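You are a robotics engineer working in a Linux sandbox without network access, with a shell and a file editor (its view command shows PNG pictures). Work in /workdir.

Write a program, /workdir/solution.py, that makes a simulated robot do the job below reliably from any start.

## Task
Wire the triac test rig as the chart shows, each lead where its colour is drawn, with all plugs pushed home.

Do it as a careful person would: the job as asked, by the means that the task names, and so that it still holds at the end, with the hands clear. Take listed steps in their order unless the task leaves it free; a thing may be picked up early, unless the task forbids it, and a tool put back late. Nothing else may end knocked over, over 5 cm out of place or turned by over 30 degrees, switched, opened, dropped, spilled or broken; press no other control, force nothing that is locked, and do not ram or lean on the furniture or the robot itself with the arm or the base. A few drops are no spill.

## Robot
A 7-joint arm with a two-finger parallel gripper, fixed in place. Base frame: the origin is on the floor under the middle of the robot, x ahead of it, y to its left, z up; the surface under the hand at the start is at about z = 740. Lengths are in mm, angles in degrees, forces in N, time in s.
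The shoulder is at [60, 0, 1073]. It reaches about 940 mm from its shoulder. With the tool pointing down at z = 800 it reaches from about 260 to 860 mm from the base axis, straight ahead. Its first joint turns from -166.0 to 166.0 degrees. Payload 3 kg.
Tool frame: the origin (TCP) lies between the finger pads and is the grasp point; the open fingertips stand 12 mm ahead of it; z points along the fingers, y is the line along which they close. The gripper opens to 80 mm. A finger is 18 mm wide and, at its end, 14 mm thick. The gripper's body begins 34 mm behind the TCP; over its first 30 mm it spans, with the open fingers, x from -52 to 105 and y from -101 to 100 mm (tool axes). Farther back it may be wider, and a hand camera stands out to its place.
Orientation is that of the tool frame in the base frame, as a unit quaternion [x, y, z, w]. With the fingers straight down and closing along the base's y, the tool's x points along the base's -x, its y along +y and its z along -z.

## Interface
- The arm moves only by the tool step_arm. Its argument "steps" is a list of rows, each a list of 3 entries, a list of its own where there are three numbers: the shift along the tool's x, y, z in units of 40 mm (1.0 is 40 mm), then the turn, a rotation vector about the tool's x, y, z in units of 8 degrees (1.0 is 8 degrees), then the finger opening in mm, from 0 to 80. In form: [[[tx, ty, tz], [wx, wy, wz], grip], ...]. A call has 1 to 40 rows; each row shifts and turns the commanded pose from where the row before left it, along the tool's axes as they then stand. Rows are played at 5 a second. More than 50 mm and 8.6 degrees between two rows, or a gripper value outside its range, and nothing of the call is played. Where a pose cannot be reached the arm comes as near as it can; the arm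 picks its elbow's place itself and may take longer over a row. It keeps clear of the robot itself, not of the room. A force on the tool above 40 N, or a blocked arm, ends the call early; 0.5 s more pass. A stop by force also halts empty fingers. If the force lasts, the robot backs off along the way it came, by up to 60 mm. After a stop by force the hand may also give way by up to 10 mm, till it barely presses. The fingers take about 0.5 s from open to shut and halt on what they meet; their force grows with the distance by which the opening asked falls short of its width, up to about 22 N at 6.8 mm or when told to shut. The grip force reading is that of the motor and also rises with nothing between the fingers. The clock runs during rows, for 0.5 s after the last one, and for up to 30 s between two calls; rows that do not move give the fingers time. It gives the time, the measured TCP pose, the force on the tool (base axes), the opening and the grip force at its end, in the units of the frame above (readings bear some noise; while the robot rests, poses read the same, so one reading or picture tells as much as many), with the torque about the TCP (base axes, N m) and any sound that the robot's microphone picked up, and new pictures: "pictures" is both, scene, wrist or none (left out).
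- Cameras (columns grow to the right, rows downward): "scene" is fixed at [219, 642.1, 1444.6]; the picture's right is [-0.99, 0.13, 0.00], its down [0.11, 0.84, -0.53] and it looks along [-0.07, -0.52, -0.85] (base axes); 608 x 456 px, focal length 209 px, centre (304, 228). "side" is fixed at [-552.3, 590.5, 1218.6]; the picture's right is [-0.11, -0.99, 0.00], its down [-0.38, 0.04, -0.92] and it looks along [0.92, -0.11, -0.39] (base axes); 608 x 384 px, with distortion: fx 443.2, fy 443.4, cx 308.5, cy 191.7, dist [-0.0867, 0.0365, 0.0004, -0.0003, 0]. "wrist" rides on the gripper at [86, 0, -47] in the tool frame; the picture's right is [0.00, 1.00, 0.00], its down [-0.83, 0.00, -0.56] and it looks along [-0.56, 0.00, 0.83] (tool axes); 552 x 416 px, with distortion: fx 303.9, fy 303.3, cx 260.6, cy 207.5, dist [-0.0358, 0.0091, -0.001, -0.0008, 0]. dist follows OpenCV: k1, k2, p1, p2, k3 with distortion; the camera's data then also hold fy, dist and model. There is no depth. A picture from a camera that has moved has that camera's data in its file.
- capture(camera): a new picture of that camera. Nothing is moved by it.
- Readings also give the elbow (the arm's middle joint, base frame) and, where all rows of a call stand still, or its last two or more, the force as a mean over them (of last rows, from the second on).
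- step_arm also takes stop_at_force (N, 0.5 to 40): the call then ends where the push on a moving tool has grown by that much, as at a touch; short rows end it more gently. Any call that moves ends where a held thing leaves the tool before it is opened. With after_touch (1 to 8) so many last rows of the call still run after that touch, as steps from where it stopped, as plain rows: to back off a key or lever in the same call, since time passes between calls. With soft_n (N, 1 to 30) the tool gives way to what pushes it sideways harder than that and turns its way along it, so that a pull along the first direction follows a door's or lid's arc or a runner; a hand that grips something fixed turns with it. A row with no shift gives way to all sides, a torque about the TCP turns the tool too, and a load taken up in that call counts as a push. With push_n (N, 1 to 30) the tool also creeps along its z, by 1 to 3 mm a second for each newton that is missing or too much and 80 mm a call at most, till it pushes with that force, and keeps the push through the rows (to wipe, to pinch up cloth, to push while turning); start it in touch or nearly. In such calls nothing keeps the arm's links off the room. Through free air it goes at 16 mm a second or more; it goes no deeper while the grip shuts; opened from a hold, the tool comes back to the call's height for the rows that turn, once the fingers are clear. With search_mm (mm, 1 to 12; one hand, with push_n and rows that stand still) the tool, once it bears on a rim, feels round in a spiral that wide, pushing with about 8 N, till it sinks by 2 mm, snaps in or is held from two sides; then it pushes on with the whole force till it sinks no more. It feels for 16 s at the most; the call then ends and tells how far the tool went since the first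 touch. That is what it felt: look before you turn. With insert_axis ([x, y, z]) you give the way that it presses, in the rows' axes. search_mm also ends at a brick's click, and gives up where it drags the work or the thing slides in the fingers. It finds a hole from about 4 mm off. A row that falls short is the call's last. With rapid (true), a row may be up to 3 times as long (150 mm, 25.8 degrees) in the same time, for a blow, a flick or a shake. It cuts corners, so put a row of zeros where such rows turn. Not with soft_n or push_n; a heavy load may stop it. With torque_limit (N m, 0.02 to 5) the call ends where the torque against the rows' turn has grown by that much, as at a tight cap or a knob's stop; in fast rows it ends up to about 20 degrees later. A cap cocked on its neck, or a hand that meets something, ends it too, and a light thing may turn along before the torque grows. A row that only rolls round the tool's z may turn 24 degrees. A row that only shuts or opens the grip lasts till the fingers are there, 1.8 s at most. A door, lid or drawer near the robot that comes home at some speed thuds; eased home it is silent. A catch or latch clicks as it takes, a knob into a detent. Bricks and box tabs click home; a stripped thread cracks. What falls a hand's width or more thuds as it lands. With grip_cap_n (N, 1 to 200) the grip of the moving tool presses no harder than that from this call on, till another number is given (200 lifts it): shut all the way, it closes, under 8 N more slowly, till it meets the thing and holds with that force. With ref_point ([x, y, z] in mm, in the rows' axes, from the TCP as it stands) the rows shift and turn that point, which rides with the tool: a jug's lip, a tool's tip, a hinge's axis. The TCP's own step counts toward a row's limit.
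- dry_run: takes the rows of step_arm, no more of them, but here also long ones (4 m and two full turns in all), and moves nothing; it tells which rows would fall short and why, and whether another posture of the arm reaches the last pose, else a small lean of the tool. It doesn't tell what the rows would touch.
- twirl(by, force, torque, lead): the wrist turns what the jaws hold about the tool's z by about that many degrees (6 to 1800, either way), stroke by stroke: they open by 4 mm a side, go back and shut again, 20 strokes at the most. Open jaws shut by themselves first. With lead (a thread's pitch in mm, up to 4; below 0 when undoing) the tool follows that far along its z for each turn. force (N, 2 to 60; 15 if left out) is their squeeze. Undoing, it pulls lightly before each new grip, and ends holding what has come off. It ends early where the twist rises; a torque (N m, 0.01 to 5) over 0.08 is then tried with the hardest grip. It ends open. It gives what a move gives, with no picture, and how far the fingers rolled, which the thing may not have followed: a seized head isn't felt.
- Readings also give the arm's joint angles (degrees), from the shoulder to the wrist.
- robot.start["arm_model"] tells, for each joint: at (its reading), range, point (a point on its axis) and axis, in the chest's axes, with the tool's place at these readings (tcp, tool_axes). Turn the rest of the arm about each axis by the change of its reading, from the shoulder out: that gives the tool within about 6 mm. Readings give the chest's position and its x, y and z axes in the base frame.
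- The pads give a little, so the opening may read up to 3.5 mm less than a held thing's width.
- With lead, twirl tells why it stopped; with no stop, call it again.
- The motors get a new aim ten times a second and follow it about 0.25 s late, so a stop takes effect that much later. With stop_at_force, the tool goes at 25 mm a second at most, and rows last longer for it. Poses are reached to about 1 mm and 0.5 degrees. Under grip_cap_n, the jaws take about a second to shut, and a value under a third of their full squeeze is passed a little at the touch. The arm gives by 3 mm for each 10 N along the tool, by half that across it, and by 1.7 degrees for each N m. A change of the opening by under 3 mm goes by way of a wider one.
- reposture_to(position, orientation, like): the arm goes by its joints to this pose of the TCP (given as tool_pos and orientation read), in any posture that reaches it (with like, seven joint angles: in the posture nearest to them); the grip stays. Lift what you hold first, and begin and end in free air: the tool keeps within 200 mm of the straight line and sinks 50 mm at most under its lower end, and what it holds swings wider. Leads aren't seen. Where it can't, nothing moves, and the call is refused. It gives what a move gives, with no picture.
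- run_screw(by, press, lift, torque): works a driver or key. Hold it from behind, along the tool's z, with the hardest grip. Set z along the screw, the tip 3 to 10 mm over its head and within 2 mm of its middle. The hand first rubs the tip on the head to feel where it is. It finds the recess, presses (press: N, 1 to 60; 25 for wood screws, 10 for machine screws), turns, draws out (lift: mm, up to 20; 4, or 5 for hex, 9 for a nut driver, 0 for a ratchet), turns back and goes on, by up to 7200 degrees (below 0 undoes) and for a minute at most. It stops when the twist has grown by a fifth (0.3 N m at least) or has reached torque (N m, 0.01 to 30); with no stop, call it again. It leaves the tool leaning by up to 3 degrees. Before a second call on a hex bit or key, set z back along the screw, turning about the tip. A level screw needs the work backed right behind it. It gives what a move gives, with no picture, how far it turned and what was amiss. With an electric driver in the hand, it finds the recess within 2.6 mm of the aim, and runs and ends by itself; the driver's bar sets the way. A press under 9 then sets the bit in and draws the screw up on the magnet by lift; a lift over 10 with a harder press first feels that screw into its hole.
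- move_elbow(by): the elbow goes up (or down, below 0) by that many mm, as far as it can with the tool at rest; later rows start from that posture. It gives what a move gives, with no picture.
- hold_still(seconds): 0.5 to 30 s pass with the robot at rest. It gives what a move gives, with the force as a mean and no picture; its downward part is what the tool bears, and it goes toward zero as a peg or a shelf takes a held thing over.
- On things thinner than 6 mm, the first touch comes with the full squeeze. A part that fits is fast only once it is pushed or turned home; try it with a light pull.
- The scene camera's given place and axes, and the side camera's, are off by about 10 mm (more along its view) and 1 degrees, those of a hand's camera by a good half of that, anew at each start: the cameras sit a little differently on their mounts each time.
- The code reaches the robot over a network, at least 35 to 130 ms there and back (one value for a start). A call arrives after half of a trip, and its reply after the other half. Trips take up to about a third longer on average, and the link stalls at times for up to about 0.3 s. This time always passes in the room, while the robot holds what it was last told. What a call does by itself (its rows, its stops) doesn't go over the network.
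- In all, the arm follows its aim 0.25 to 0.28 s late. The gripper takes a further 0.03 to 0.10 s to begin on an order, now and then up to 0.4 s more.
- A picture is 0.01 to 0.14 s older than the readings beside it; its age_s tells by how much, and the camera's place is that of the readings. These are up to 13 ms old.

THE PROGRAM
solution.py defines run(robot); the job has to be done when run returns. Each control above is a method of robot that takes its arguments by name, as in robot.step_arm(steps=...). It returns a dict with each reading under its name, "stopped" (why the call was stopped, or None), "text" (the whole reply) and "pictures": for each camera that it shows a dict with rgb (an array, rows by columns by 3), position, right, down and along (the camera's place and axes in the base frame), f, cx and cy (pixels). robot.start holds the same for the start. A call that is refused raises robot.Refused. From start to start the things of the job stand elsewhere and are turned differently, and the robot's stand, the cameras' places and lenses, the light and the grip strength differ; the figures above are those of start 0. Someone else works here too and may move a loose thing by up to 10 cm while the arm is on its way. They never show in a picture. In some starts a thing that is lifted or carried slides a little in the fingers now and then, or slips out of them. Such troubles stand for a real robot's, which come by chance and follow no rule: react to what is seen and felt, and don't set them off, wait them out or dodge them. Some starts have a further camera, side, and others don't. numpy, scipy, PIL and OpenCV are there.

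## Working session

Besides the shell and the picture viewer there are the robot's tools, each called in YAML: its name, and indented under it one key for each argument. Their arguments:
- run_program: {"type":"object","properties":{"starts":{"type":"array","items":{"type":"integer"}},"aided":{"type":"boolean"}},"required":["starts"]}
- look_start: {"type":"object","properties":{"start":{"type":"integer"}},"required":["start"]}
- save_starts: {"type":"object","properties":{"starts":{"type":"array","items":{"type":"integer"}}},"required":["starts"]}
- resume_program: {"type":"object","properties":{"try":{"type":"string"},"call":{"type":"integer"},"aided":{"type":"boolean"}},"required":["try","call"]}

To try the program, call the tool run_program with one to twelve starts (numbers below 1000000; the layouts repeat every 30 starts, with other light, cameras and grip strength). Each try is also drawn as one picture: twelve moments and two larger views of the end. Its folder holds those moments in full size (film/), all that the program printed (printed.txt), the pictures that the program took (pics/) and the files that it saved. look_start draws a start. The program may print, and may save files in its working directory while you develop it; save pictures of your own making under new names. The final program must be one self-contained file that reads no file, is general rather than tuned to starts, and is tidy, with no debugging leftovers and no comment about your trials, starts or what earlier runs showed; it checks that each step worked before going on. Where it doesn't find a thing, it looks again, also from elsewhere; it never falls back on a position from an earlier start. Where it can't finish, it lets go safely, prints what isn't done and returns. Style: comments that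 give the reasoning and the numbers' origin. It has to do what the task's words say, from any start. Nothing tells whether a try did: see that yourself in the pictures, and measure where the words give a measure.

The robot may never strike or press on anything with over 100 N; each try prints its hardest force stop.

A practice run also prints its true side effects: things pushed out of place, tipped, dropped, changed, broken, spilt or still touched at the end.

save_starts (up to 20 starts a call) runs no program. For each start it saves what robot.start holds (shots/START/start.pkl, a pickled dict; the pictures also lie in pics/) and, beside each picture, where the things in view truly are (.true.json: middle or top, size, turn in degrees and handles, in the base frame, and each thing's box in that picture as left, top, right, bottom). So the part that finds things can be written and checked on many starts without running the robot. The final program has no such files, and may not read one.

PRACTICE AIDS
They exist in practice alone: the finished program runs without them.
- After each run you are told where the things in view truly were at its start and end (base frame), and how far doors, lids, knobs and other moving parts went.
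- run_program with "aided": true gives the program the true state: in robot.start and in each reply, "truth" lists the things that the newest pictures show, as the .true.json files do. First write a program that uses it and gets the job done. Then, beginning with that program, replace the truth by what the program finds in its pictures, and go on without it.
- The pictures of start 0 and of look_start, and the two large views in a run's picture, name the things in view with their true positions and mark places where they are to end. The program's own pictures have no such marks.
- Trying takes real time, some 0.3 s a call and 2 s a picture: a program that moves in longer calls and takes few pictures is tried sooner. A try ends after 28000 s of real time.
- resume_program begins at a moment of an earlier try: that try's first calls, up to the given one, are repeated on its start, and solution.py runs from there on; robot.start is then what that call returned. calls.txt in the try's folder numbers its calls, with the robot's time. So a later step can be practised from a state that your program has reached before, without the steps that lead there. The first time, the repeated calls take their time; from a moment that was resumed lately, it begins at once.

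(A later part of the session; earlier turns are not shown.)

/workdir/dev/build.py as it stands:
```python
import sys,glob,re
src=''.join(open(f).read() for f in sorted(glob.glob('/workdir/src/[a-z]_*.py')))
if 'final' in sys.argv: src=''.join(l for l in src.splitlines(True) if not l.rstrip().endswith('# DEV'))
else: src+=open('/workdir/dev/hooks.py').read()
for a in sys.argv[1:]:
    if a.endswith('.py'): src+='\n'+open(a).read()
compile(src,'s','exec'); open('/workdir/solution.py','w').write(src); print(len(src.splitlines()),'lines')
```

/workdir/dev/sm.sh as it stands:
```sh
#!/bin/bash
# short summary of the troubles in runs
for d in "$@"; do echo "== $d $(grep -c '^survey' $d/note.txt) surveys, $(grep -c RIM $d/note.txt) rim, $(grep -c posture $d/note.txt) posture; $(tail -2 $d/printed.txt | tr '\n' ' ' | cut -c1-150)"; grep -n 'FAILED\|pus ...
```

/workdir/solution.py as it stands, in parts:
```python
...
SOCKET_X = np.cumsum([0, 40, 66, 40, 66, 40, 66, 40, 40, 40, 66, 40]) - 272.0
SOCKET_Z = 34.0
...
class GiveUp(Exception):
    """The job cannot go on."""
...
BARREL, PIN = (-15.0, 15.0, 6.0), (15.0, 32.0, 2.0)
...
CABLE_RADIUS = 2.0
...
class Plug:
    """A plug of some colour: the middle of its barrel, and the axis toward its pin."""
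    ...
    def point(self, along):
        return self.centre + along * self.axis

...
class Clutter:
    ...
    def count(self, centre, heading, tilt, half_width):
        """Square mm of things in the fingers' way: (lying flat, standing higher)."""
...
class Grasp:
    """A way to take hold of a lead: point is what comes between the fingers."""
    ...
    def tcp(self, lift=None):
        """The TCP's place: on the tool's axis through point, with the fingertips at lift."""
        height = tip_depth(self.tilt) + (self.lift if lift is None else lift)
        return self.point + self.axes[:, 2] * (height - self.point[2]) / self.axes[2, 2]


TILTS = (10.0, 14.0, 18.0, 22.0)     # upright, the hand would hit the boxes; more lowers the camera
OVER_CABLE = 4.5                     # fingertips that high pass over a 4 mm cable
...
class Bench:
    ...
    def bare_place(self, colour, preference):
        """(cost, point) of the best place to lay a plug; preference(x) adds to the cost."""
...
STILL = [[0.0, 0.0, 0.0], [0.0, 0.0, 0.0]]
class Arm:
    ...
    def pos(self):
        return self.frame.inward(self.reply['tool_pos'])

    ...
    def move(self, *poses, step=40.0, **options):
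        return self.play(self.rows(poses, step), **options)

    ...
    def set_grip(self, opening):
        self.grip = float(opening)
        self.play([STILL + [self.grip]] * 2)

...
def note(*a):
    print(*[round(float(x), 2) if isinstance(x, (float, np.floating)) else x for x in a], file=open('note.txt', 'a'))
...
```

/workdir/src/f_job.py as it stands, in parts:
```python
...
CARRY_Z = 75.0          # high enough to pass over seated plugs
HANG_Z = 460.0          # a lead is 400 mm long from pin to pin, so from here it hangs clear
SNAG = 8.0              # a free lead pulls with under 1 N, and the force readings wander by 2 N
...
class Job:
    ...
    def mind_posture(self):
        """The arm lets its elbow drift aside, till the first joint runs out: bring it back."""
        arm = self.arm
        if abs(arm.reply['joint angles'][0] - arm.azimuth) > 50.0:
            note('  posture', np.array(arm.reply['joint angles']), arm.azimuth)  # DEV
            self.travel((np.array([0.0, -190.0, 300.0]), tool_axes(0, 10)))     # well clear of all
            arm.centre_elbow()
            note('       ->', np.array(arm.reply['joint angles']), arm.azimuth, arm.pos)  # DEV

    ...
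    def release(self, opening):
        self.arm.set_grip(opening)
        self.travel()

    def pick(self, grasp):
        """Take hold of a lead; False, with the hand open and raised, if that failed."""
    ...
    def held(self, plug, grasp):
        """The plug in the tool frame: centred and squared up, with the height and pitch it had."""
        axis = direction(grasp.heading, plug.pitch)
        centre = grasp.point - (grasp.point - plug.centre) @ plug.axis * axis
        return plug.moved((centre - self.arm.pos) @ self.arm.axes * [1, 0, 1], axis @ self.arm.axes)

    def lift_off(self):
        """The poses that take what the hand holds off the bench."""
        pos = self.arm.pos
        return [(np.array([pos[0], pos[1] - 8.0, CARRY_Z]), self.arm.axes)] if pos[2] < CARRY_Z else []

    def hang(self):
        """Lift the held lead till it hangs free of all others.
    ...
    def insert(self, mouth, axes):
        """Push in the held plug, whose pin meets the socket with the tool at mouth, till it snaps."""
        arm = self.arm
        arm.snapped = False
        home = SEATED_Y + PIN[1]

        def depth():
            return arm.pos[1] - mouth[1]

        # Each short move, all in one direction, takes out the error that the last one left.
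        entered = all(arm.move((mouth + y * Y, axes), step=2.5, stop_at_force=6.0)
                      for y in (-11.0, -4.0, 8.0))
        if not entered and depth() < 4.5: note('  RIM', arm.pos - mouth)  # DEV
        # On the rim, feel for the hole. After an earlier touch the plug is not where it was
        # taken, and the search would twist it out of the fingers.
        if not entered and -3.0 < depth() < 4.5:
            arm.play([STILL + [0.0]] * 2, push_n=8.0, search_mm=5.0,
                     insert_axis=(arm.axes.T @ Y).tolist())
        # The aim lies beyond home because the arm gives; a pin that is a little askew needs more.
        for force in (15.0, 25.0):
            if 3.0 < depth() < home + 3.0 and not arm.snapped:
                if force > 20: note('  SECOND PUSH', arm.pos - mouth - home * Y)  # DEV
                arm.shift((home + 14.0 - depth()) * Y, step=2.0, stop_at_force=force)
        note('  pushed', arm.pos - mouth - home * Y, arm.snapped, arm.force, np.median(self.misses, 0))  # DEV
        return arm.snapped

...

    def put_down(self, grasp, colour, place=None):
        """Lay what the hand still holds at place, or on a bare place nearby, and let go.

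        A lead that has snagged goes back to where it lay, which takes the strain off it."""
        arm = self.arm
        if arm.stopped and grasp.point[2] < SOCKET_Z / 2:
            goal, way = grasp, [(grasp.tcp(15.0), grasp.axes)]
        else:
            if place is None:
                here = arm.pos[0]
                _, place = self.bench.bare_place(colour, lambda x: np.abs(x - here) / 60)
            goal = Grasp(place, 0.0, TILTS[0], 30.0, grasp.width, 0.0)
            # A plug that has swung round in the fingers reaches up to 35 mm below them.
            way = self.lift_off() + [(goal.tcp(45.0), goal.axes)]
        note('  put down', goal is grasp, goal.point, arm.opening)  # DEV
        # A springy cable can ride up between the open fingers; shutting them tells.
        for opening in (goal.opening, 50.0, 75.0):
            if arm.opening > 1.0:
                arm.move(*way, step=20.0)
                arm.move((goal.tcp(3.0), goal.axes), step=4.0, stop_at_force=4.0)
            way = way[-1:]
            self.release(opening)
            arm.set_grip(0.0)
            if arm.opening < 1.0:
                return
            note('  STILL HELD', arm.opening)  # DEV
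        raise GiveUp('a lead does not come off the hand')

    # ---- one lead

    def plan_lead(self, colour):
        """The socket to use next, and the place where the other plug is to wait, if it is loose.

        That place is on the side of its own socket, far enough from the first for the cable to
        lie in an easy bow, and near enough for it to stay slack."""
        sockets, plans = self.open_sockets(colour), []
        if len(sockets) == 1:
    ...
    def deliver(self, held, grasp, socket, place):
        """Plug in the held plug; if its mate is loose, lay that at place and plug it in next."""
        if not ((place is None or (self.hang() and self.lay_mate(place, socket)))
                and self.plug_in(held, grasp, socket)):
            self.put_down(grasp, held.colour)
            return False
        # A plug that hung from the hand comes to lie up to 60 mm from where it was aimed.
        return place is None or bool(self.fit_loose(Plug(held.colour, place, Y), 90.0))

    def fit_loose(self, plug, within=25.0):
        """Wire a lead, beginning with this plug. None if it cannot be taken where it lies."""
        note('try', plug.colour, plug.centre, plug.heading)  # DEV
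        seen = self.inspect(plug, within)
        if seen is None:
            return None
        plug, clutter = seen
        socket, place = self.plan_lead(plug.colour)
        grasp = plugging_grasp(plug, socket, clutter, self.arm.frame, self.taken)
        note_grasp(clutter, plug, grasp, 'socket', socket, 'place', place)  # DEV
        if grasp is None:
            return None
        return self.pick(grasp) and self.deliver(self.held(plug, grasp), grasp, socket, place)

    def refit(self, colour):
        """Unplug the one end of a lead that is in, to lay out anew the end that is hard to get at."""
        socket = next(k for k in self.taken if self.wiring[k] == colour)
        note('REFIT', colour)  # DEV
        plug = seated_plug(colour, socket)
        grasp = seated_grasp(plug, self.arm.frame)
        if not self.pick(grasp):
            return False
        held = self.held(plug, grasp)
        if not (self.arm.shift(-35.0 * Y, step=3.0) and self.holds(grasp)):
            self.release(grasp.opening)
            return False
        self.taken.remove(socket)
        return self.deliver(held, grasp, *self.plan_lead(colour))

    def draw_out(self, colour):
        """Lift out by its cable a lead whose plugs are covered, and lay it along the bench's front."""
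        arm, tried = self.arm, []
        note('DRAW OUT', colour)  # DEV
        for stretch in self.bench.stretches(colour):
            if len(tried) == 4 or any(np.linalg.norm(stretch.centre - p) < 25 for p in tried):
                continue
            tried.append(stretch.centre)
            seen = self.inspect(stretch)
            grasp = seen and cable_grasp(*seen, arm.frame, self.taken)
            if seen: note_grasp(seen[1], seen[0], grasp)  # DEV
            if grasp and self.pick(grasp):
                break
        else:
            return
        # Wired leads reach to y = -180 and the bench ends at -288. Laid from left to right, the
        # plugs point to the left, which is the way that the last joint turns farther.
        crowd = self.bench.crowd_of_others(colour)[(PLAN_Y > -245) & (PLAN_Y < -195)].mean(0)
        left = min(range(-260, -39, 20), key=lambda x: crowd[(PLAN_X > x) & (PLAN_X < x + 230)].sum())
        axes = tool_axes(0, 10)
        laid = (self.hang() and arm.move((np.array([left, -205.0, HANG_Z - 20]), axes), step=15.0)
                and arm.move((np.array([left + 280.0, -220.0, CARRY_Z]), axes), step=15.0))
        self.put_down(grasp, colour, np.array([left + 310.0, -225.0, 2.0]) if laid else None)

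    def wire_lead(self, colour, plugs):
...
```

View /workdir/v/n.png

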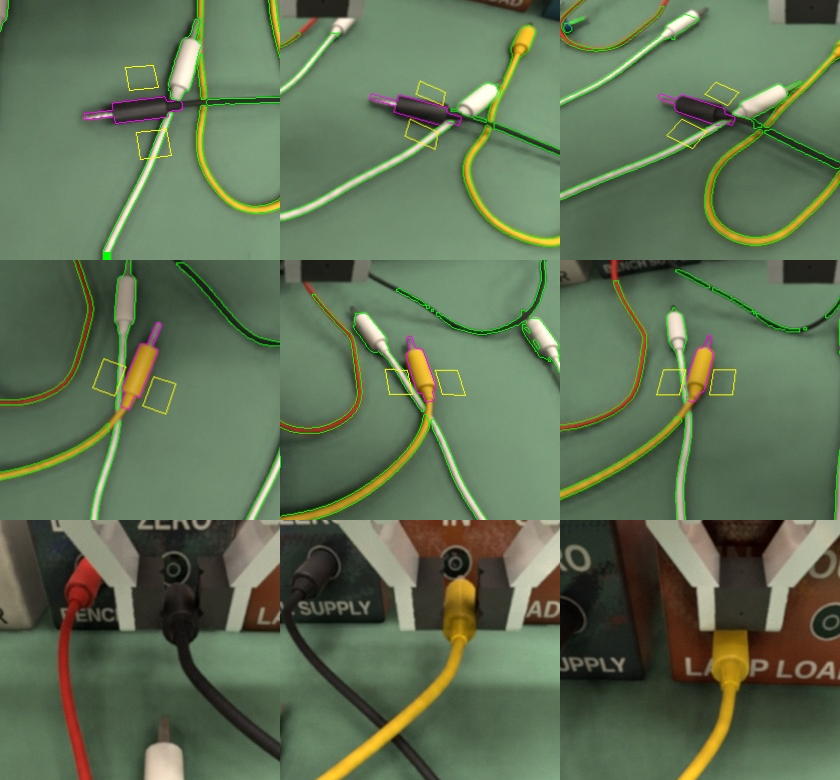

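```bash
cd /workdir && cat > dev/ed.py <<'EOF'
def sub(path, pairs):
    s=open(path).read()
    for a,b in pairs:
        if isinstance(a,tuple): a=s[s.index(a[0]):s.index(a[1],s.index(a[0]))]
        assert s.count(a)==1,(path,a[:60],s.count(a))
        s=s.replace(a,b)
    open(path,'w').write(s)
EOF
python - <<'EOF'
import sys; sys.path.insert(0,'dev')
from ed import sub
sub('src/f_job.py',[
("arm.azimuth) > 50.0","arm.azimuth) > 25.0"),
("if 3.0 < depth() < home + 3.0 and not arm.snapped:","if 3.0 < depth() < home + 3.0 and arm.opening > BARREL[2] and not arm.snapped:"),
(("    def put_down(","    # ---- one lead"),'''    def spare_place(self, colour):
        """A bare place near the hand, and near the socket that the lead may already be in."""
        ties = [SOCKET_X[k] for k in self.taken if self.wiring[k] == colour] + [self.arm.pos[0]]
        return self.bench.bare_place(colour, lambda x: sum(np.abs(x - tie) for tie in ties) / 60)[1]

    def put_down(self, grasp, place):
        """Lay what the hand still holds at place, and let go.

        A lead that has snagged goes back to where it lay, which takes the strain off it."""
        arm = self.arm
        # A plug that has swung round in the fingers reaches up to 35 mm below them.
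        goal, height = Grasp(place, 0.0, TILTS[0], 30.0, grasp.width, 0.0), 45.0
        if arm.opening > 1.0 and not arm.stopped:
            arm.move(*self.lift_off(), (goal.tcp(height), goal.axes), step=20.0, stop_at_force=SNAG)
        if arm.stopped and grasp.point[2] < SOCKET_Z / 2:
            goal, height = grasp, 15.0
        note('  put down', 'back' * (goal is grasp), goal.point, arm.opening)  # DEV
        # A springy cable can ride up between the open fingers; shutting them tells.
        for opening in (goal.opening, 50.0, 75.0):
            if arm.opening > 1.0:
                arm.move((goal.tcp(height), goal.axes), step=20.0)
                arm.move((goal.tcp(3.0), goal.axes), step=4.0, stop_at_force=4.0)
            self.release(opening)
            arm.set_grip(0.0)
            if arm.opening < 1.0:
                return
            note('  STILL HELD', arm.opening)  # DEV
        raise GiveUp('a lead does not come off the hand')

'''),
("self.put_down(grasp, held.colour)","self.put_down(grasp, self.spare_place(held.colour))"),
("def fit_loose(self, plug, within=25.0):","def fit_loose(self, plug, within=25.0, regrasp=True):"),
('''        return self.pick(grasp) and self.deliver(self.held(plug, grasp), grasp, socket, place)
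''','''        if not self.pick(grasp):
            return False
        if regrasp and grasp.lift == OVER_CABLE:
            # Held by the very fingertips, a plug slides when pushed: take it afresh on bare bench.
            place = self.spare_place(plug.colour)
            self.put_down(grasp, place)
            return bool(self.fit_loose(Plug(plug.colour, place, Y), 40.0, regrasp=False))
        return self.deliver(self.held(plug, grasp), grasp, socket, place)
'''),
('''        laid = (self.hang() and arm.move((np.array([left, -205.0, HANG_Z - 20]), axes), step=15.0)
                and arm.move((np.array([left + 280.0, -220.0, CARRY_Z]), axes), step=15.0))
        self.put_down(grasp, colour, np.array([left + 310.0, -225.0, 2.0]) if laid else None)
''','''        if self.hang():
            arm.move((np.array([left, -205.0, HANG_Z - 20]), axes),
                     (np.array([left + 280.0, -220.0, CARRY_Z]), axes), step=15.0)
        self.put_down(grasp, np.array([left + 310.0, -225.0, CABLE_RADIUS]))
'''),
])
EOF
python dev/build.py && grep -n "put_down(" solution.py; python - <<'EOF'
# names used but never defined, and attributes used but never set
import ast,builtins
t=ast.parse(open('/workdir/solution.py').read())
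defs={n.name for n in ast.walk(t) if isinstance(n,(ast.FunctionDef,ast.ClassDef))}|{n.id for n in ast.walk(t) if isinstance(n,ast.Name) and not isinstance(n.ctx,ast.Load)}|{a.arg for a in ast.walk(t) if isinstance(a,ast.arg)}|{(a.asname or a.name) for a in ast.walk(t) if isinstance(a,ast.alias)}|set(dir(builtins))|{n.name for n in ast.walk(t) if isinstance(n,ast.ExceptHandler)}
print({n.id for n in ast.walk(t) if isinstance(n,ast.Name)}-defs)
st={n.attr for n in ast.walk(t) if isinstance(n,ast.Attribute) and isinstance(n.ctx,ast.Store)}|defs
print({n.attr for n in ast.walk(t) if isinstance(n,ast.Attribute) and isinstance(n.value,ast.Name) and n.value.id in('self','arm','job','grasp','goal','plug','clutter','sight','view','g','s')}-st)
EOF
```

```text
1527 lines
1282:    def put_down(self, grasp, place):
1330:            self.put_down(grasp, self.spare_place(held.colour))
1352:            self.put_down(grasp, place)
1394:        self.put_down(grasp, np.array([left + 310.0, -225.0, CABLE_RADIUS]))
set()
{'__dict__', 'argmin'}
```

run_program:
  starts: [65,66,68,71,72,73,74,75,76,77]

```text
start 65: the program ran to its end; ended at 820 s after 397 calls; force stops 0; side effects: none; picture: runs/016_start65/film.png
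truly, at the start (base frame, mm): red lead middle [154.0, 549.0, 743.0]; red plug middle [214.0, 639.0, 746.0], turned -46.0 degrees; red plug middle [247.0, 605.0, 746.0], turned -46.0 degrees; yellow lead middle [322.0, 447.0, 744.0]; yellow plug middle [390.0, 528.0, 746.0], turned -51.0 degrees; yellow plug middle [423.0, 491.0, 746.0], turned -55.0 degrees; blue lead middle [117.0, 675.0, 743.0]; blue plug middle [191.0, 754.0, 746.0], turned -56.0 degrees; blue plug middle [217.0, 714.0, 746.0], turned -56.0 degrees; black lead middle [388.0, 392.0, 743.0]; black plug middle [460.0, 472.0, 746.0], turned -55.0 degrees; black plug middle [487.0, 433.0, 746.0], turned -55.0 degrees; white lead middle [258.0, 473.0, 744.0]; white plug middle [300.0, 578.0, 746.0], turned -32.0 degrees; white plug middle [327.0, 545.0, 746.0], turned -27.0 degrees; orange lead middle [447.0, 325.0, 743.0]
truly, at the end (base frame, mm): red lead middle [232.0, 694.0, 756.0]; red plug middle [317.0, 743.0, 774.0], turned -45.0 degrees; red plug middle [271.0, 790.0, 774.0], turned -45.0 degrees; yellow lead middle [260.0, 681.0, 760.0]; yellow plug middle [392.0, 668.0, 774.0], turned 134.0 degrees; yellow plug middle [242.0, 818.0, 774.0], turned -45.0 degrees; blue lead middle [372.0, 544.0, 757.0]; blue plug middle [421.0, 640.0, 774.0], turned -45.0 degrees; blue plug middle [467.0, 593.0, 774.0], turned -45.0 degrees; black lead middle [356.0, 583.0, 764.0]; black plug middle [346.0, 715.0, 774.0], turned -46.0 degrees; black plug middle [496.0, 565.0, 774.0], turned 135.0 degrees; white lead middle [508.0, 413.0, 758.0]; white plug middle [524.0, 537.0, 774.0], turned -45.0 degrees; white plug middle [627.0, 433.0, 774.0], turned -45.0 degrees; orange lead middle [504.0, 411.0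, 756.0]
Done: all twelve plugs were seen home in their sockets.
t 820.2

start 66: the program ran to its end; ended at 715 s after 367 calls; force stops 1, the hardest at 40 N; side effects: none; picture: runs/016_start66/film.png
truly, at the start (base frame, mm): red lead middle [305.0, 202.0, 741.0]; red plug middle [409.0, 232.0, 746.0], turned -86.0 degrees; red plug middle [412.0, 185.0, 746.0], turned -86.0 degrees; yellow lead middle [404.0, 131.0, 743.0]; yellow plug middle [521.0, 146.0, 746.0], turned -87.0 degrees; yellow plug middle [493.0, 92.0, 746.0], turned -94.0 degrees; blue lead middle [400.0, 383.0, 743.0]; blue plug middle [487.0, 445.0, 746.0], turned -67.0 degrees; blue plug middle [506.0, 401.0, 746.0], turned -67.0 degrees; black lead middle [428.0, 51.0, 743.0]; black plug middle [534.0, 55.0, 746.0], turned -97.0 degrees; black plug middle [528.0, 8.0, 746.0], turned -103.0 degrees; white lead middle [446.0, 227.0, 743.0]; white plug middle [538.0, 273.0, 746.0], turned -68.0 degrees; white plug middle [556.0, 229.0, 746.0], turned -68.0 degrees; orange lead middle [419.0, -136.0, 743.0]
truly, at the end (base frame, mm): red lead middle [498.0, 379.0, 756.0]; red plug middle [600.0, 417.0, 774.0], turned -90.0 degrees; red plug middle [600.0, 351.0, 774.0], turned -90.0 degrees; yellow lead middle [512.0, 349.0, 758.0]; yellow plug middle [600.0, 457.0, 774.0], turned -90.0 degrees; yellow plug middle [600.0, 245.0, 774.0], turned -90.0 degrees; blue lead middle [497.0, 171.0, 757.0]; blue plug middle [600.0, 205.0, 774.0], turned -90.0 degrees; blue plug middle [600.0, 139.0, 774.0], turned -90.0 degrees; black lead middle [513.0, 210.0, 758.0]; black plug middle [600.0, 311.0, 774.0], turned -90.0 degrees; black plug middle [600.0,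 99.0, 774.0], turned -90.0 degrees; white lead middle [504.0, -23.0, 760.0]; white plug middle [600.0, -87.0, 774.0], turned 90.0 degrees; white plug middle [600.0, 59.0, 774.0], turned -90.0 degrees; orange lead middle [497.0, -12.0, 756.0]
Done: all twelve plugs were seen home in their sockets.
t 714.5

start 68: the program ran to its end; ended at 776 s after 372 calls; force stops 0; side effects: none; picture: runs/016_start68/film.png
truly, at the start (base frame, mm): red lead middle [39.0, 551.0, 743.0]; red plug middle [89.0, 646.0, 746.0], turned -41.0 degrees; red plug middle [126.0, 615.0, 746.0], turned -41.0 degrees; yellow lead middle [183.0, 451.0, 743.0]; yellow plug middle [228.0, 549.0, 746.0], turned -37.0 degrees; yellow plug middle [266.0, 520.0, 746.0], turned -37.0 degrees; blue lead middle [-75.0, 629.0, 743.0]; blue plug middle [3.0, 704.0, 746.0], turned -59.0 degrees; blue plug middle [28.0, 663.0, 746.0], turned -59.0 degrees; black lead middle [250.0, 396.0, 743.0]; black plug middle [318.0, 480.0, 746.0], turned -52.0 degrees; black plug middle [347.0, 442.0, 746.0], turned -52.0 degrees; white lead middle [98.0, 485.0, 743.0]; white plug middle [144.0, 582.0, 746.0], turned -38.0 degrees; white plug middle [182.0, 553.0, 746.0], turned -38.0 degrees; orange lead middle [323.0, 293.0, 743.0]
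truly, at the end (base frame, mm): red lead middle [46.0, 657.0, 756.0]; red plug middle [94.0, 754.0, 774.0], turned -45.0 degrees; red plug middle [141.0, 708.0, 774.0], turned -45.0 degrees; yellow lead middle [83.0, 648.0, 762.0]; yellow plug middle [216.0, 633.0, 774.0], turned 138.0 degrees; yellow plug middle [66.0, 783.0, 774.0], turned -45.0 degrees; blue lead middle [189.0, 515.0, 756.0]; blue plug middle [244.0, 604.0, 774.0], turned -45.0 degrees; blue plug middle [291.0, 558.0, 774.0], turned -45.0 degrees; black lead middle [181.0, 543.0, 760.0]; black plug middle [169.0, 679.0, 774.0], turned -45.0 degrees; black plug middle [319.0, 530.0, 774.0], turned -45.0 degrees; white lead middle [324.0, 392.0, 762.0]; white plug middle [347.0, 501.0, 774.0], turned -45.0 degrees; white plug middle [450.0, 398.0, 774.0], turned -48.0 degrees; orange lead middle [334.0, 380.0, 756.0]
Done: all twelve plugs were seen home in their sockets.
t 775.7

start 71: the program ran to its end; ended at 676 s after 316 calls; force stops 0; side effects: none; picture: runs/016_start71/film.png
truly, at the start (base frame, mm): red lead middle [13.0, 494.0, 743.0]; red plug middle [109.0, 543.0, 746.0], turned -76.0 degrees; red plug middle [121.0, 497.0, 746.0], turned -75.0 degrees; yellow lead middle [242.0, 373.0, 743.0]; yellow plug middle [311.0, 456.0, 746.0], turned -53.0 degrees; yellow plug middle [341.0, 418.0, 746.0], turned -53.0 degrees; blue lead middle [-15.0, 499.0, 745.0]; blue plug middle [22.0, 604.0, 746.0], turned -28.0 degrees; blue plug middle [59.0, 572.0, 746.0], turned -27.0 degrees; black lead middle [282.0, 284.0, 743.0]; black plug middle [346.0, 372.0, 746.0], turned -49.0 degrees; black plug middle [377.0, 335.0, 746.0], turned -49.0 degrees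; white lead middle [139.0, 392.0, 743.0]; white plug middle [183.0, 490.0, 746.0], turned -37.0 degrees; white plug middle [222.0, 461.0, 746.0], turned -37.0 degrees; orange lead middle [346.0, 206.0, 743.0]
truly, at the end (base frame, mm): red lead middle [118.0, 586.0, 755.0]; red plug middle [165.0, 684.0, 774.0], turned -45.0 degrees; red plug middle [211.0, 637.0, 774.0], turned -45.0 degrees; yellow lead middle [148.0, 575.0, 758.0]; yellow plug middle [136.0, 712.0, 774.0], turned -45.0 degrees; yellow plug middle [286.0, 562.0, 774.0], turned -45.0 degrees; blue lead middle [262.0, 441.0, 757.0]; blue plug middle [315.0, 534.0, 774.0], turned -45.0 degrees; blue plug middle [361.0, 487.0, 774.0], turned -45.0 degrees; black lead middle [250.0, 475.0, 758.0]; black plug middle [240.0, 609.0, 774.0], turned -45.0 degrees; black plug middle [389.0, 459.0, 774.0], turned -46.0 degrees; white lead middle [400.0, 308.0, 758.0]; white plug middle [418.0, 431.0, 774.0], turned -45.0 degrees; white plug middle [521.0, 327.0, 774.0], turned -45.0 degrees; orange lead middle [399.0, 316.0, 756.0]
Done: all twelve plugs were seen home in their sockets.
t 675.9

start 72: the program ran to its end; ended at 758 s after 366 calls; force stops 0; side effects: none; picture: runs/016_start72/film.png
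truly, at the start (base frame, mm): red lead middle [182.0, 397.0, 743.0]; red plug middle [207.0, 502.0, 746.0], turned -27.0 degrees; red plug middle [250.0, 480.0, 746.0], turned -27.0 degrees; yellow lead middle [336.0, 278.0, 743.0]; yellow plug middle [386.0, 374.0, 746.0], turned -40.0 degrees; yellow plug middle [423.0, 343.0, 746.0], turned -40.0 degrees; blue lead middle [68.0, 539.0, 743.0]; blue plug middle [159.0, 598.0, 746.0], turned -70.0 degrees; blue plug middle [175.0, 553.0, 746.0], turned -70.0 degrees; black lead middle [417.0, 215.0, 743.0]; black plug middle [464.0, 313.0, 746.0], turned -39.0 degrees; black plug middle [502.0, 283.0, 746.0], turned -39.0 degrees; white lead middle [298.0, 409.0, 743.0]; white plug middle [317.0, 516.0, 746.0], turned -23.0 degrees; white plug middle [361.0, 497.0, 746.0], turned -23.0 degrees; orange lead middle [513.0, 189.0, 743.0]
truly, at the end (base frame, mm): red lead middle [223.0, 551.0, 757.0]; red plug middle [271.0, 648.0, 774.0], turned -45.0 degrees; red plug middle [317.0, 602.0, 774.0], turned -45.0 degrees; yellow lead middle [258.0, 541.0, 764.0]; yellow plug middle [392.0, 527.0, 774.0], turned 137.0 degrees; yellow plug middle [243.0, 677.0, 774.0], turned -45.0 degrees; blue lead middle [373.0, 405.0, 768.0]; blue plug middle [467.0, 452.0, 774.0], turned -45.0 degrees; blue plug middle [421.0, 499.0, 774.0], turned 134.0 degrees; black lead middle [365.0, 436.0, 762.0]; black plug middle [495.0, 423.0, 774.0], turned 135.0 degrees; black plug middle [346.0, 573.0, 774.0], turned -45.0 degrees; white lead middle [514.0, 273.0, 765.0]; white plug middle [627.0, 292.0, 774.0], turned 134.0 degrees; white plug middle [524.0, 395.0, 774.0], turned -45.0 degrees; orange lead middle [503.0, 283.0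, 756.0]
Done: all twelve plugs were seen home in their sockets.
t 758.2

start 73: the program ran to its end; ended at 666 s after 326 calls; force stops 0; side effects: none; picture: runs/016_start73/film.png
truly, at the start (base frame, mm): red lead middle [53.0, 610.0, 743.0]; red plug middle [121.0, 694.0, 746.0], turned -52.0 degrees; red plug middle [151.0, 656.0, 746.0], turned -52.0 degrees; yellow lead middle [179.0, 451.0, 743.0]; yellow plug middle [249.0, 533.0, 746.0], turned -53.0 degrees; yellow plug middle [278.0, 495.0, 746.0], turned -53.0 degrees; blue lead middle [-82.0, 679.0, 743.0]; blue plug middle [10.0, 735.0, 746.0], turned -72.0 degrees; blue plug middle [25.0, 690.0, 746.0], turned -72.0 degrees; black lead middle [310.0, 409.0, 743.0]; black plug middle [370.0, 499.0, 746.0], turned -46.0 degrees; black plug middle [403.0, 465.0, 746.0], turned -46.0 degrees; white lead middle [168.0, 551.0, 743.0]; white plug middle [219.0, 646.0, 746.0], turned -41.0 degrees; white plug middle [255.0, 615.0, 746.0], turned -41.0 degrees; orange lead middle [347.0, 294.0, 743.0]
truly, at the end (base frame, mm): red lead middle [83.0, 691.0, 756.0]; red plug middle [129.0, 790.0, 774.0], turned -45.0 degrees; red plug middle [176.0, 743.0, 774.0], turned -45.0 degrees; yellow lead middle [117.0, 680.0, 767.0]; yellow plug middle [251.0, 668.0, 774.0], turned 135.0 degrees; yellow plug middle [101.0, 818.0, 774.0], turned -45.0 degrees; blue lead middle [224.0, 550.0, 758.0]; blue plug middle [279.0, 640.0, 774.0], turned -45.0 degrees; blue plug middle [326.0, 593.0, 774.0], turned -45.0 degrees; black lead middle [218.0, 582.0, 761.0]; black plug middle [354.0, 565.0, 774.0], turned -45.0 degrees; black plug middle [204.0, 715.0, 774.0], turned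 135.0 degrees; white lead middle [373.0, 412.0, 762.0]; white plug middle [486.0, 433.0, 774.0], turned 136.0 degrees; white plug middle [382.0, 537.0, 774.0], turned -45.0 degrees; orange lead middle [360.0, 414.0, 756.0]
Done: all twelve plugs were seen home in their sockets.
t 666.3

start 74: the program ran to its end; ended at 716 s after 343 calls; force stops 0; side effects: none; picture: runs/016_start74/film.png
truly, at the start (base frame, mm): red lead middle [89.0, 550.0, 743.0]; red plug middle [131.0, 647.0, 746.0], turned -33.0 degrees; red plug middle [169.0, 625.0, 746.0], turned -36.0 degrees; yellow lead middle [269.0, 440.0, 743.0]; yellow plug middle [319.0, 537.0, 746.0], turned -39.0 degrees; yellow plug middle [355.0, 505.0, 746.0], turned -44.0 degrees; blue lead middle [55.0, 569.0, 745.0]; blue plug middle [32.0, 678.0, 746.0], turned -3.0 degrees; blue plug middle [81.0, 671.0, 746.0], turned 2.0 degrees; black lead middle [292.0, 364.0, 743.0]; black plug middle [356.0, 444.0, 746.0], turned -50.0 degrees; black plug middle [392.0, 414.0, 746.0], turned -57.0 degrees; white lead middle [138.0, 432.0, 743.0]; white plug middle [179.0, 532.0, 746.0], turned -36.0 degrees; white plug middle [218.0, 504.0, 746.0], turned -36.0 degrees; orange lead middle [354.0, 277.0, 743.0]
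truly, at the end (base frame, mm): red lead middle [125.0, 660.0, 756.0]; red plug middle [211.0, 708.0, 774.0], turned -45.0 degrees; red plug middle [165.0, 755.0, 774.0], turned -45.0 degrees; yellow lead middle [153.0, 647.0, 760.0]; yellow plug middle [286.0, 633.0, 774.0], turned 139.0 degrees; yellow plug middle [136.0, 783.0, 774.0], turned -45.0 degrees; blue lead middle [263.0, 516.0, 766.0]; blue plug middle [361.0, 558.0, 774.0], turned -45.0 degrees; blue plug middle [315.0, 605.0, 774.0], turned 134.0 degrees; black lead middle [250.0, 542.0, 773.0]; black plug middle [240.0, 679.0, 774.0], turned -45.0 degrees; black plug middle [390.0, 530.0, 774.0], turned -45.0 degrees; white lead middle [398.0, 387.0, 764.0]; white plug middle [521.0, 398.0, 774.0], turned -45.0 degrees; white plug middle [418.0, 501.0, 774.0], turned 134.0 degrees; orange lead middle [410.0, 376.0, 756.0]
Done: all twelve plugs were seen home in their sockets.
t 715.7

start 75: the program ran to its end; ended at 1504 s after 897 calls; force stops 0; side effects: none; picture: runs/016_start75/film.png
truly, at the start (base frame, mm): red lead middle [448.0, 439.0, 744.0]; red plug middle [550.0, 409.0, 746.0], turned -116.0 degrees; red plug middle [530.0, 367.0, 746.0], turned -121.0 degrees; yellow lead middle [461.0, 203.0, 743.0]; yellow plug middle [589.0, 194.0, 746.0], turned -101.0 degrees; yellow plug middle [527.0, 149.0, 746.0], turned -95.0 degrees; blue lead middle [487.0, 496.0, 744.0]; blue plug middle [595.0, 515.0, 746.0], turned -93.0 degrees; blue plug middle [590.0, 467.0, 746.0], turned -95.0 degrees; black lead middle [500.0, 52.0, 743.0]; black plug middle [591.0, 109.0, 746.0], turned -71.0 degrees; black plug middle [607.0, 64.0, 746.0], turned -71.0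 degrees; white lead middle [461.0, 240.0, 745.0]; white plug middle [546.0, 302.0, 746.0], turned -64.0 degrees; white plug middle [568.0, 265.0, 746.0], turned -72.0 degrees; orange lead middle [499.0, -120.0, 743.0]
truly, at the end (base frame, mm): red lead middle [548.0, 440.0, 756.0]; red plug middle [650.0, 467.0, 774.0], turned -90.0 degrees; red plug middle [650.0, 401.0, 774.0], turned -90.0 degrees; yellow lead middle [564.0, 397.0, 768.0]; yellow plug middle [650.0, 295.0, 774.0], turned 90.0 degrees; yellow plug middle [650.0, 507.0, 774.0], turned -90.0 degrees; blue lead middle [547.0, 221.0, 760.0]; blue plug middle [650.0, 189.0, 774.0], turned 90.0 degrees; blue plug middle [650.0, 255.0, 774.0], turned 90.0 degrees; black lead middle [562.0, 252.0, 758.0]; black plug middle [650.0, 361.0, 774.0], turned -90.0 degrees; black plug middle [650.0, 149.0, 774.0], turned -90.0 degrees; white lead middle [555.0, 38.0, 767.0]; white plug middle [650.0, 109.0, 774.0], turned 90.0 degrees; white plug middle [650.0, -37.0, 774.0], turned -88.0 degrees; orange lead middle [548.0, 36.0, 755.0]
Done: all twelve plugs were seen home in their sockets.
t 1503.6

start 76: the program ran to its end; ended at 692 s after 343 calls; force stops 0; side effects: none; picture: runs/016_start76/film.png
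truly, at the start (base frame, mm): red lead middle [153.0, 592.0, 744.0]; red plug middle [227.0, 676.0, 746.0], turned -52.0 degrees; red plug middle [254.0, 627.0, 749.0], turned -56.0 degrees; yellow lead middle [349.0, 462.0, 743.0]; yellow plug middle [415.0, 547.0, 746.0], turned -51.0 degrees; yellow plug middle [445.0, 510.0, 746.0], turned -51.0 degrees; blue lead middle [82.0, 621.0, 743.0]; blue plug middle [132.0, 721.0, 746.0], turned -34.0 degrees; blue plug middle [158.0, 687.0, 746.0], turned -39.0 degrees; black lead middle [449.0, 377.0, 743.0]; black plug middle [483.0, 480.0, 746.0], turned -31.0 degrees; black plug middle [524.0, 455.0, 746.0], turned -31.0 degrees; white lead middle [230.0, 583.0, 743.0]; white plug middle [313.0, 637.0, 746.0], turned -75.0 degrees; white plug middle [346.0, 596.0, 746.0], turned -73.0 degrees; orange lead middle [493.0, 277.0, 743.0]
truly, at the end (base frame, mm): red lead middle [222.0, 694.0, 755.0]; red plug middle [271.0, 790.0, 774.0], turned -45.0 degrees; red plug middle [317.0, 743.0, 774.0], turned -45.0 degrees; yellow lead middle [255.0, 681.0, 759.0]; yellow plug middle [243.0, 818.0, 774.0], turned -45.0 degrees; yellow plug middle [392.0, 668.0, 774.0], turned -45.0 degrees; blue lead middle [370.0, 544.0, 760.0]; blue plug middle [421.0, 640.0, 774.0], turned -45.0 degrees; blue plug middle [467.0, 593.0, 774.0], turned -45.0 degrees; black lead middle [363.0, 579.0, 762.0]; black plug middle [496.0, 565.0, 774.0], turned -47.0 degrees; black plug middle [346.0, 715.0, 774.0], turned -45.0 degrees; white lead middle [508.0, 414.0, 756.0]; white plug middle [524.0, 537.0, 774.0], turned -45.0 degrees; white plug middle [627.0, 433.0, 774.0], turned -45.0 degrees; orange lead middle [506.0, 409.0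, 757.0]
Done: all twelve plugs were seen home in their sockets.
t 691.4

start 77: the program ran to its end; ended at 895 s after 449 calls; force stops 0; side effects: none; picture: runs/016_start77/film.png
truly, at the start (base frame, mm): red lead middle [192.0, 626.0, 743.0]; red plug middle [273.0, 699.0, 746.0], turned -59.0 degrees; red plug middle [294.0, 656.0, 746.0], turned -61.0 degrees; yellow lead middle [366.0, 467.0, 743.0]; yellow plug middle [427.0, 555.0, 746.0], turned -41.0 degrees; yellow plug middle [461.0, 521.0, 746.0], turned -50.0 degrees; blue lead middle [155.0, 649.0, 744.0]; blue plug middle [180.0, 752.0, 746.0], turned -24.0 degrees; blue plug middle [223.0, 735.0, 746.0], turned -31.0 degrees; black lead middle [452.0, 387.0, 743.0]; black plug middle [488.0, 489.0, 746.0], turned -33.0 degrees; black plug middle [528.0, 463.0, 746.0], turned -33.0 degrees; white lead middle [305.0, 501.0, 744.0]; white plug middle [350.0, 604.0, 746.0], turned -36.0 degrees; white plug middle [384.0, 566.0, 746.0], turned -34.0 degrees; orange lead middle [540.0, 260.0, 743.0]
truly, at the end (base frame, mm): red lead middle [228.0, 692.0, 758.0]; red plug middle [271.0, 790.0, 774.0], turned -45.0 degrees; red plug middle [317.0, 743.0, 774.0], turned -45.0 degrees; yellow lead middle [266.0, 682.0, 762.0]; yellow plug middle [392.0, 668.0, 774.0], turned 135.0 degrees; yellow plug middle [243.0, 818.0, 774.0], turned -45.0 degrees; blue lead middle [374.0, 549.0, 761.0]; blue plug middle [467.0, 593.0, 774.0], turned 135.0 degrees; blue plug middle [421.0, 640.0, 774.0], turned 133.0 degrees; black lead middle [358.0, 578.0, 759.0]; black plug middle [346.0, 715.0, 774.0], turned -45.0 degrees; black plug middle [496.0, 565.0, 774.0], turned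 -45.0 degrees; white lead middle [514.0, 411.0, 756.0]; white plug middle [524.0, 537.0, 774.0], turned -45.0 degrees; white plug middle [626.0, 432.0, 774.0], turned -46.0 degrees; orange lead middle [503.0, 416.0, 767.0]
Done: all twelve plugs were seen home in their sockets.
t 895.4
```

```bash
cd /workdir; bash dev/sm.sh runs/016_*
```

```text
== runs/016_start65 8 surveys, 2 rim, 0 posture; Done: all twelve plugs were seen home in their sockets. t 820.2 
37: t=249.2 [-230.4 -28.6 38.5] F[-0. -6.5 -0. ] op 11.0 ['push_n', 'search_mm', 'insert_axis'] stopped in row
38: SECOND PUSH [ 0.4 -3.5 -4.1]
91: t=563.5 [-58.9 -26.5 42.8] F[ 1.1 -4.6 1.5] op 10.5 ['push_n', 'search_mm', 'insert_axis'] stopped in row 
98: grasp None socket 7 place [ -67. -150. 6.]
102: grasp None socket 7 place [ -67. -150. 6.]
111: grasp None socket 7 place [ -67. -150. 6.]
115: grasp None socket 7 place [ -67. -150. 6.]
117:DRAW OUT black
122: PICK FAILED [1.3 0. 0.1]
127: put down [ 50. -225. 2.] 1.5
== runs/016_start66 7 surveys, 1 rim, 7 posture; Done: all twelve plugs were seen home in their sockets. t 714.5 
68: t=375.2 [-53.6 -98.5 134.7] F[-0.1 4.1 -4.4] op 11.0 ['stop_at_force'] stopped in row 8: the force on the 
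69: put down back [-52.4 -94.3 6. ] 11.0
93: t=495.8 [-21.5 -28.5 43.6] F[-0.4 -4.7 1.4] op 10.7 ['push_n', 'search_mm', 'insert_axis'] stopped in row 
94: SECOND PUSH [ 0.3 -7.6 1.2]
112: t=583.6 [-179.5 -146.4 13.8] F[-0.6 -0.5 0.1] op 24.2 ['stop_at_force'] stopped in row 9: the force on th
121: grasp None socket 2 place [-276. -150. 6.]
== runs/016_start68 7 surveys, 0 rim, 1 posture; Done: all twelve plugs were seen home in their sockets. t 775.7 
35: put down [-173. -200. 6.] 11.8
86: pushed [-0.5 3.3 -0.1] False [ 0.1 -2.1 1.9] [ 0.5 0. -0.7]
88: put down [ 279. -150. 6.] 11.7
== runs/016_start71 6 surveys, 1 rim, 3 posture; Done: all twelve plugs were seen home in their sockets. t 675.9 
92: t=558.7 [ 84.5 -24.7 41.7] F[ 1.1 -4.4 1.4] op 11.3 ['push_n', 'search_mm', 'insert_axis'] stopped in row 
== runs/016_start72 7 surveys, 1 rim, 2 posture; Done: all twelve plugs were seen home in their sockets. t 758.2 
90: t=528.4 [ -19.2 -147.6 70. ] F[ 0.6 1. -1.2] op 1.5 ['stop_at_force'] stopped in row 7: the force on the t
91: put down back [ -21.9 -129.9 6. ] 1.5
93: [pic 25 gone]
100: grasp None socket 5 place None
102:REFIT blue
104: t=572.7 [ 46.4 -55.3 41.2] F[0.1 0.1 0. ] op 11.1 [] None ['heard: pop']
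131: t=747.1 [-59.4 -29.4 40.8] F[ 0.5 -4.3 -1.2] op 10.7 ['push_n', 'search_mm', 'insert_axis'] stopped in ro
== runs/016_start73 6 surveys, 1 rim, 1 posture; Done: all twelve plugs were seen home in their sockets. t 666.3 
54: t=348.0 [231.5 -20.9 44.1] F[ 0.8 -6.1 -0.3] op 10.5 ['push_n', 'search_mm', 'insert_axis'] stopped in row
74: SECOND PUSH [-0.2 -5. -1. ]
== runs/016_start74 6 surveys, 0 rim, 2 posture; Done: all twelve plugs were seen home in their sockets. t 715.7 
52: put down [-272. -150. 6.] 11.2
== runs/016_start75 19 surveys, 2 rim, 3 posture; Done: all twelve plugs were seen home in their sockets. t 1503.6 
15: t=108.2 [ 87. -25.1 41.8] F[ 0.4 -5.4 -0.7] op 11.0 ['push_n', 'search_mm', 'insert_axis'] stopped in row 
16: SECOND PUSH [ 1.1 -4.7 -1. ]
23: put down [ -79. -182. 6.] 11.0
46: PICK FAILED [-0.5 -0.3 4.1]
63: grasp None socket 9 place [ 276. -150. 6.]
86: grasp None socket 0 place [-107. -150. 6.]
107: grasp None socket 8 place [ 276. -150. 6.]
111: grasp None socket 8 place [ 276. -150. 6.]
120: grasp None socket 5 place [ 90. -150. 6.]
124: grasp None socket 5 place [ 90. -150. 6.]
133: grasp None socket 8 place [ 276. -150. 6.]
137: grasp None socket 8 place [ 276. -150. 6.]
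139:DRAW OUT white
141: [pic 38 badfit]
143: [pic 39 badfit]
145: [pic 40 badfit]
147: grasp None
156: grasp None socket 5 place [ 90. -150. 6.]
160: grasp None socket 5 place [ 90. -150. 6.]
162:DRAW OUT blue
167: put down [ 190. -225. 2.] 2.0
175: grasp None socket 8 place [ 276. -150. 6.]
179: grasp None socket 8 place [ 276. -150. 6.]
181:DRAW OUT white
183: grasp None
186: [pic 52 badfit]
188: grasp None
191: [pic 54 badfit]
216: grasp None socket 8 place [ 277. -150. 6.]
220: grasp None socket 8 place [ 277. -150. 6.]
222:DRAW OUT white
224: grasp None
227: [pic 65 badfit]
229: [pic 66 badfit]
231: grasp None
240: grasp None socket 8 place [ 275. -150. 6.]
244: grasp None socket 8 place [ 275. -150. 6.]
246:DRAW OUT white
248: [pic 72 badfit]
250: [pic 73 badfit]
252: [pic 74 badfit]
254: grasp None
263: grasp None socket 8 place [ 277. -150. 6.]
267: grasp None socket 8 place [ 277. -150. 6.]
269:DRAW OUT white
271: [pic 80 badfit]
273: [pic 81 badfit]
275: grasp None
278: grasp None
289: grasp None socket 8 place [ 275. -150. 6.]
293: grasp None socket 8 place [ 275. -150. 6.]
295:DRAW OUT white
297: grasp None
300: [pic 89 badfit]
302: grasp None
305: grasp None
313: [pic 94 gone]
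316: grasp None socket 8 place [ 276. -150. 6.]
318:DRAW OUT white
320: [pic 96 badfit]
322: [pic 97 badfit]
324: [pic 98 badfit]
326: grasp None
335: grasp None socket 8 place [ 276. -150. 6.]
339: grasp None socket 8 place [ 276. -150. 6.]
341:DRAW OUT white
343: grasp None
349: put down [ 190. -225. 2.] 2.2
364: grasp None socket 11 place None
372: grasp None socket 11 place None
374:REFIT white
376: t=1416.3 [124.8 -56.6 42.7] F[ 0. 0.6 -1. ] op 11.1 [] None ['heard: pop']
386: t=1492.3 [273. -24.9 41.1] F[-0.2 -4.7 1.8] op 11.0 ['push_n', 'search_mm', 'insert_axis'] stopped in row
== runs/016_start76 6 surveys, 2 rim, 0 posture; Done: all twelve plugs were seen home in their sockets. t 691.4 
18: put down [ 120. -152. 6.] 11.4
36: t=232.1 [-233.2 -23.7 41.2] F[ 1.2 -4.1 0.1] op 11.4 ['push_n', 'search_mm', 'insert_axis'] stopped in row
79: t=477.7 [ 85.2 -25.9 38.7] F[-0.3 -6.8 -0.2] op 11.4 ['push_n', 'search_mm', 'insert_axis'] stopped in row
80: SECOND PUSH [ 0.1 -5.6 -3.3]
== runs/016_start77 10 surveys, 2 rim, 0 posture; Done: all twelve plugs were seen home in their sockets. t 895.4 
32: grasp None socket 2 place None
45: pushed [ -0.1 -22.5 0.3] False [ 0.1 -1.2 0.1] [ 0.8 0. -0.8]
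47: put down [-209. -150. 6.] 10.8
102: t=581.8 [126.2 -25.7 42.4] F[-0.6 -2. 1.6] op 0.1 ['stop_at_force'] stopped in row 5: the held thing left
103: pushed [-0.8 -7.3 -0.9] False [-0.6 -2. 1.6] [ 1. 0. -0.8]
105: put down [ 127. -150. 6.] 0.1
130: grasp None socket 8 place [ 242. -150. 6.]
134: grasp None socket 8 place [ 242. -150. 6.]
136:DRAW OUT white
141: put down [ 190. -225. 2.] 2.0
161: t=885.8 [273.3 -20.9 40.9] F[ 0.7 -6. 0.8] op 11.0 ['push_n', 'search_mm', 'insert_axis'] stopped in row 
```

```bash
cd /workdir && d=runs/016_start75; grep -n '^survey\|^order' $d/note.txt | cut -c1-250 | head -24; ls $d | grep survey.jpg | tr '\n' ' '; python -c "
import cv2,numpy as np,glob
f=sorted(glob.glob('$d/d*_survey.jpg'))
a=[cv2.imread(f[i]) for i in (0,2,4,6,9,12)]
cv2.imwrite('v/n.png',np.vstack([np.hstack(a[i:i+2]) for i in (0,2,4)]))"
```

```text
5:survey t=43 blu(-281,-68,-3) blu(-234,-74,-5) red(-177,-113,-26) red(-135,-133,-31) whi(-65,-118,26) whi(-29,-96,18) yel(40,-74,-11) yel(85,-137,-6) bla(128,-74,19) bla(174,-58,19) ora(278,-94,36) ora(317,-66,35) taken 0
7:order ('black', 'red', 'orange', 'white', 'blue', 'yellow') {}
31:survey t=179 blu(-280,-70,-3) blu(-233,-75,-5) red(-176,-114,-26) red(-135,-134,-31) whi(-68,-96,22) whi(-28,-86,31) yel(57,-62,-54) yel(101,-110,-81) ora(278,-93,36) ora(317,-65,35) taken 2
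33:order ('red', 'orange', 'yellow', 'white', 'blue') {}
49:survey t=272 blu(-287,-75,62) blu(-251,-61,21) red(-131,-156,-44) whi(-69,-97,22) whi(-29,-87,31) yel(56,-62,-54) yel(100,-111,-81) ora(277,-94,36) ora(316,-66,35) taken 3
58:survey t=314 blu(-287,-75,62) blu(-251,-61,21) whi(-67,-97,22) whi(-28,-87,31) yel(56,-61,-54) yel(100,-110,-81) ora(277,-94,36) ora(315,-66,35) taken 4
60:order ('orange', 'yellow', 'white', 'blue') {'red': 1}
79:survey t=417 blu(-288,-76,61) blu(-252,-62,20) whi(-68,-96,22) whi(-29,-87,31) yel(55,-62,-54) yel(99,-111,-81) taken 6
81:order ('yellow', 'white', 'blue') {'red': 1}
102:survey t=533 blu(-286,-75,62) blu(-251,-61,21) whi(-33,-76,81) whi(-5,-61,100) taken 8
104:order ('white', 'blue') {'red': 1}
115:survey t=564 blu(-287,-75,61) blu(-251,-60,21) whi(-33,-76,81) whi(-5,-60,100) taken 8
117:order ('white', 'blue') {'red': 1, 'white': 1}
128:survey t=596 blu(-288,-75,62) blu(-252,-60,21) whi(-34,-77,81) whi(-6,-60,100) taken 8
130:order ('white', 'blue') {'red': 1, 'white': 1, 'blue': 1}
151:survey t=664 blu(-287,-75,62) blu(-251,-60,21) whi(-33,-76,80) whi(-5,-60,100) taken 8
153:order ('white', 'blue') {'red': 1, 'white': 2, 'blue': 1}
170:survey t=748 whi(-33,-76,81) whi(-5,-60,100) blu(27,-221,77) blu(41,-162,76) taken 8
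172:order ('white', 'blue') {'red': 1, 'white': 2, 'blue': 2}
194:survey t=814 whi(-34,-76,81) whi(-5,-60,100) blu(26,-222,77) blu(40,-162,76) taken 8
196:order ('white', 'blue') {'red': 1, 'white': 3, 'blue': 2}
211:survey t=916 whi(-32,-78,81) whi(-16,-63,105) taken 10
213:order ('white',) {'red': 1, 'white': 3, 'blue': 2}
235:survey t=980 whi(-34,-77,81) whi(-16,-61,105) taken 10
d01_survey.jpg d07_survey.jpg d101_survey.jpg d107_survey.jpg d112_survey.jpg d12_survey.jpg d15_survey.jpg d21_survey.jpg d27_survey.jpg d31_survey.jpg d35_survey.jpg d43_survey.jpg d48_survey.jpg d56_survey.jpg d61_survey.jpg d69_survey.jpg d77_survey.jpg d85_survey.jpg d93_survey.jpg 
```

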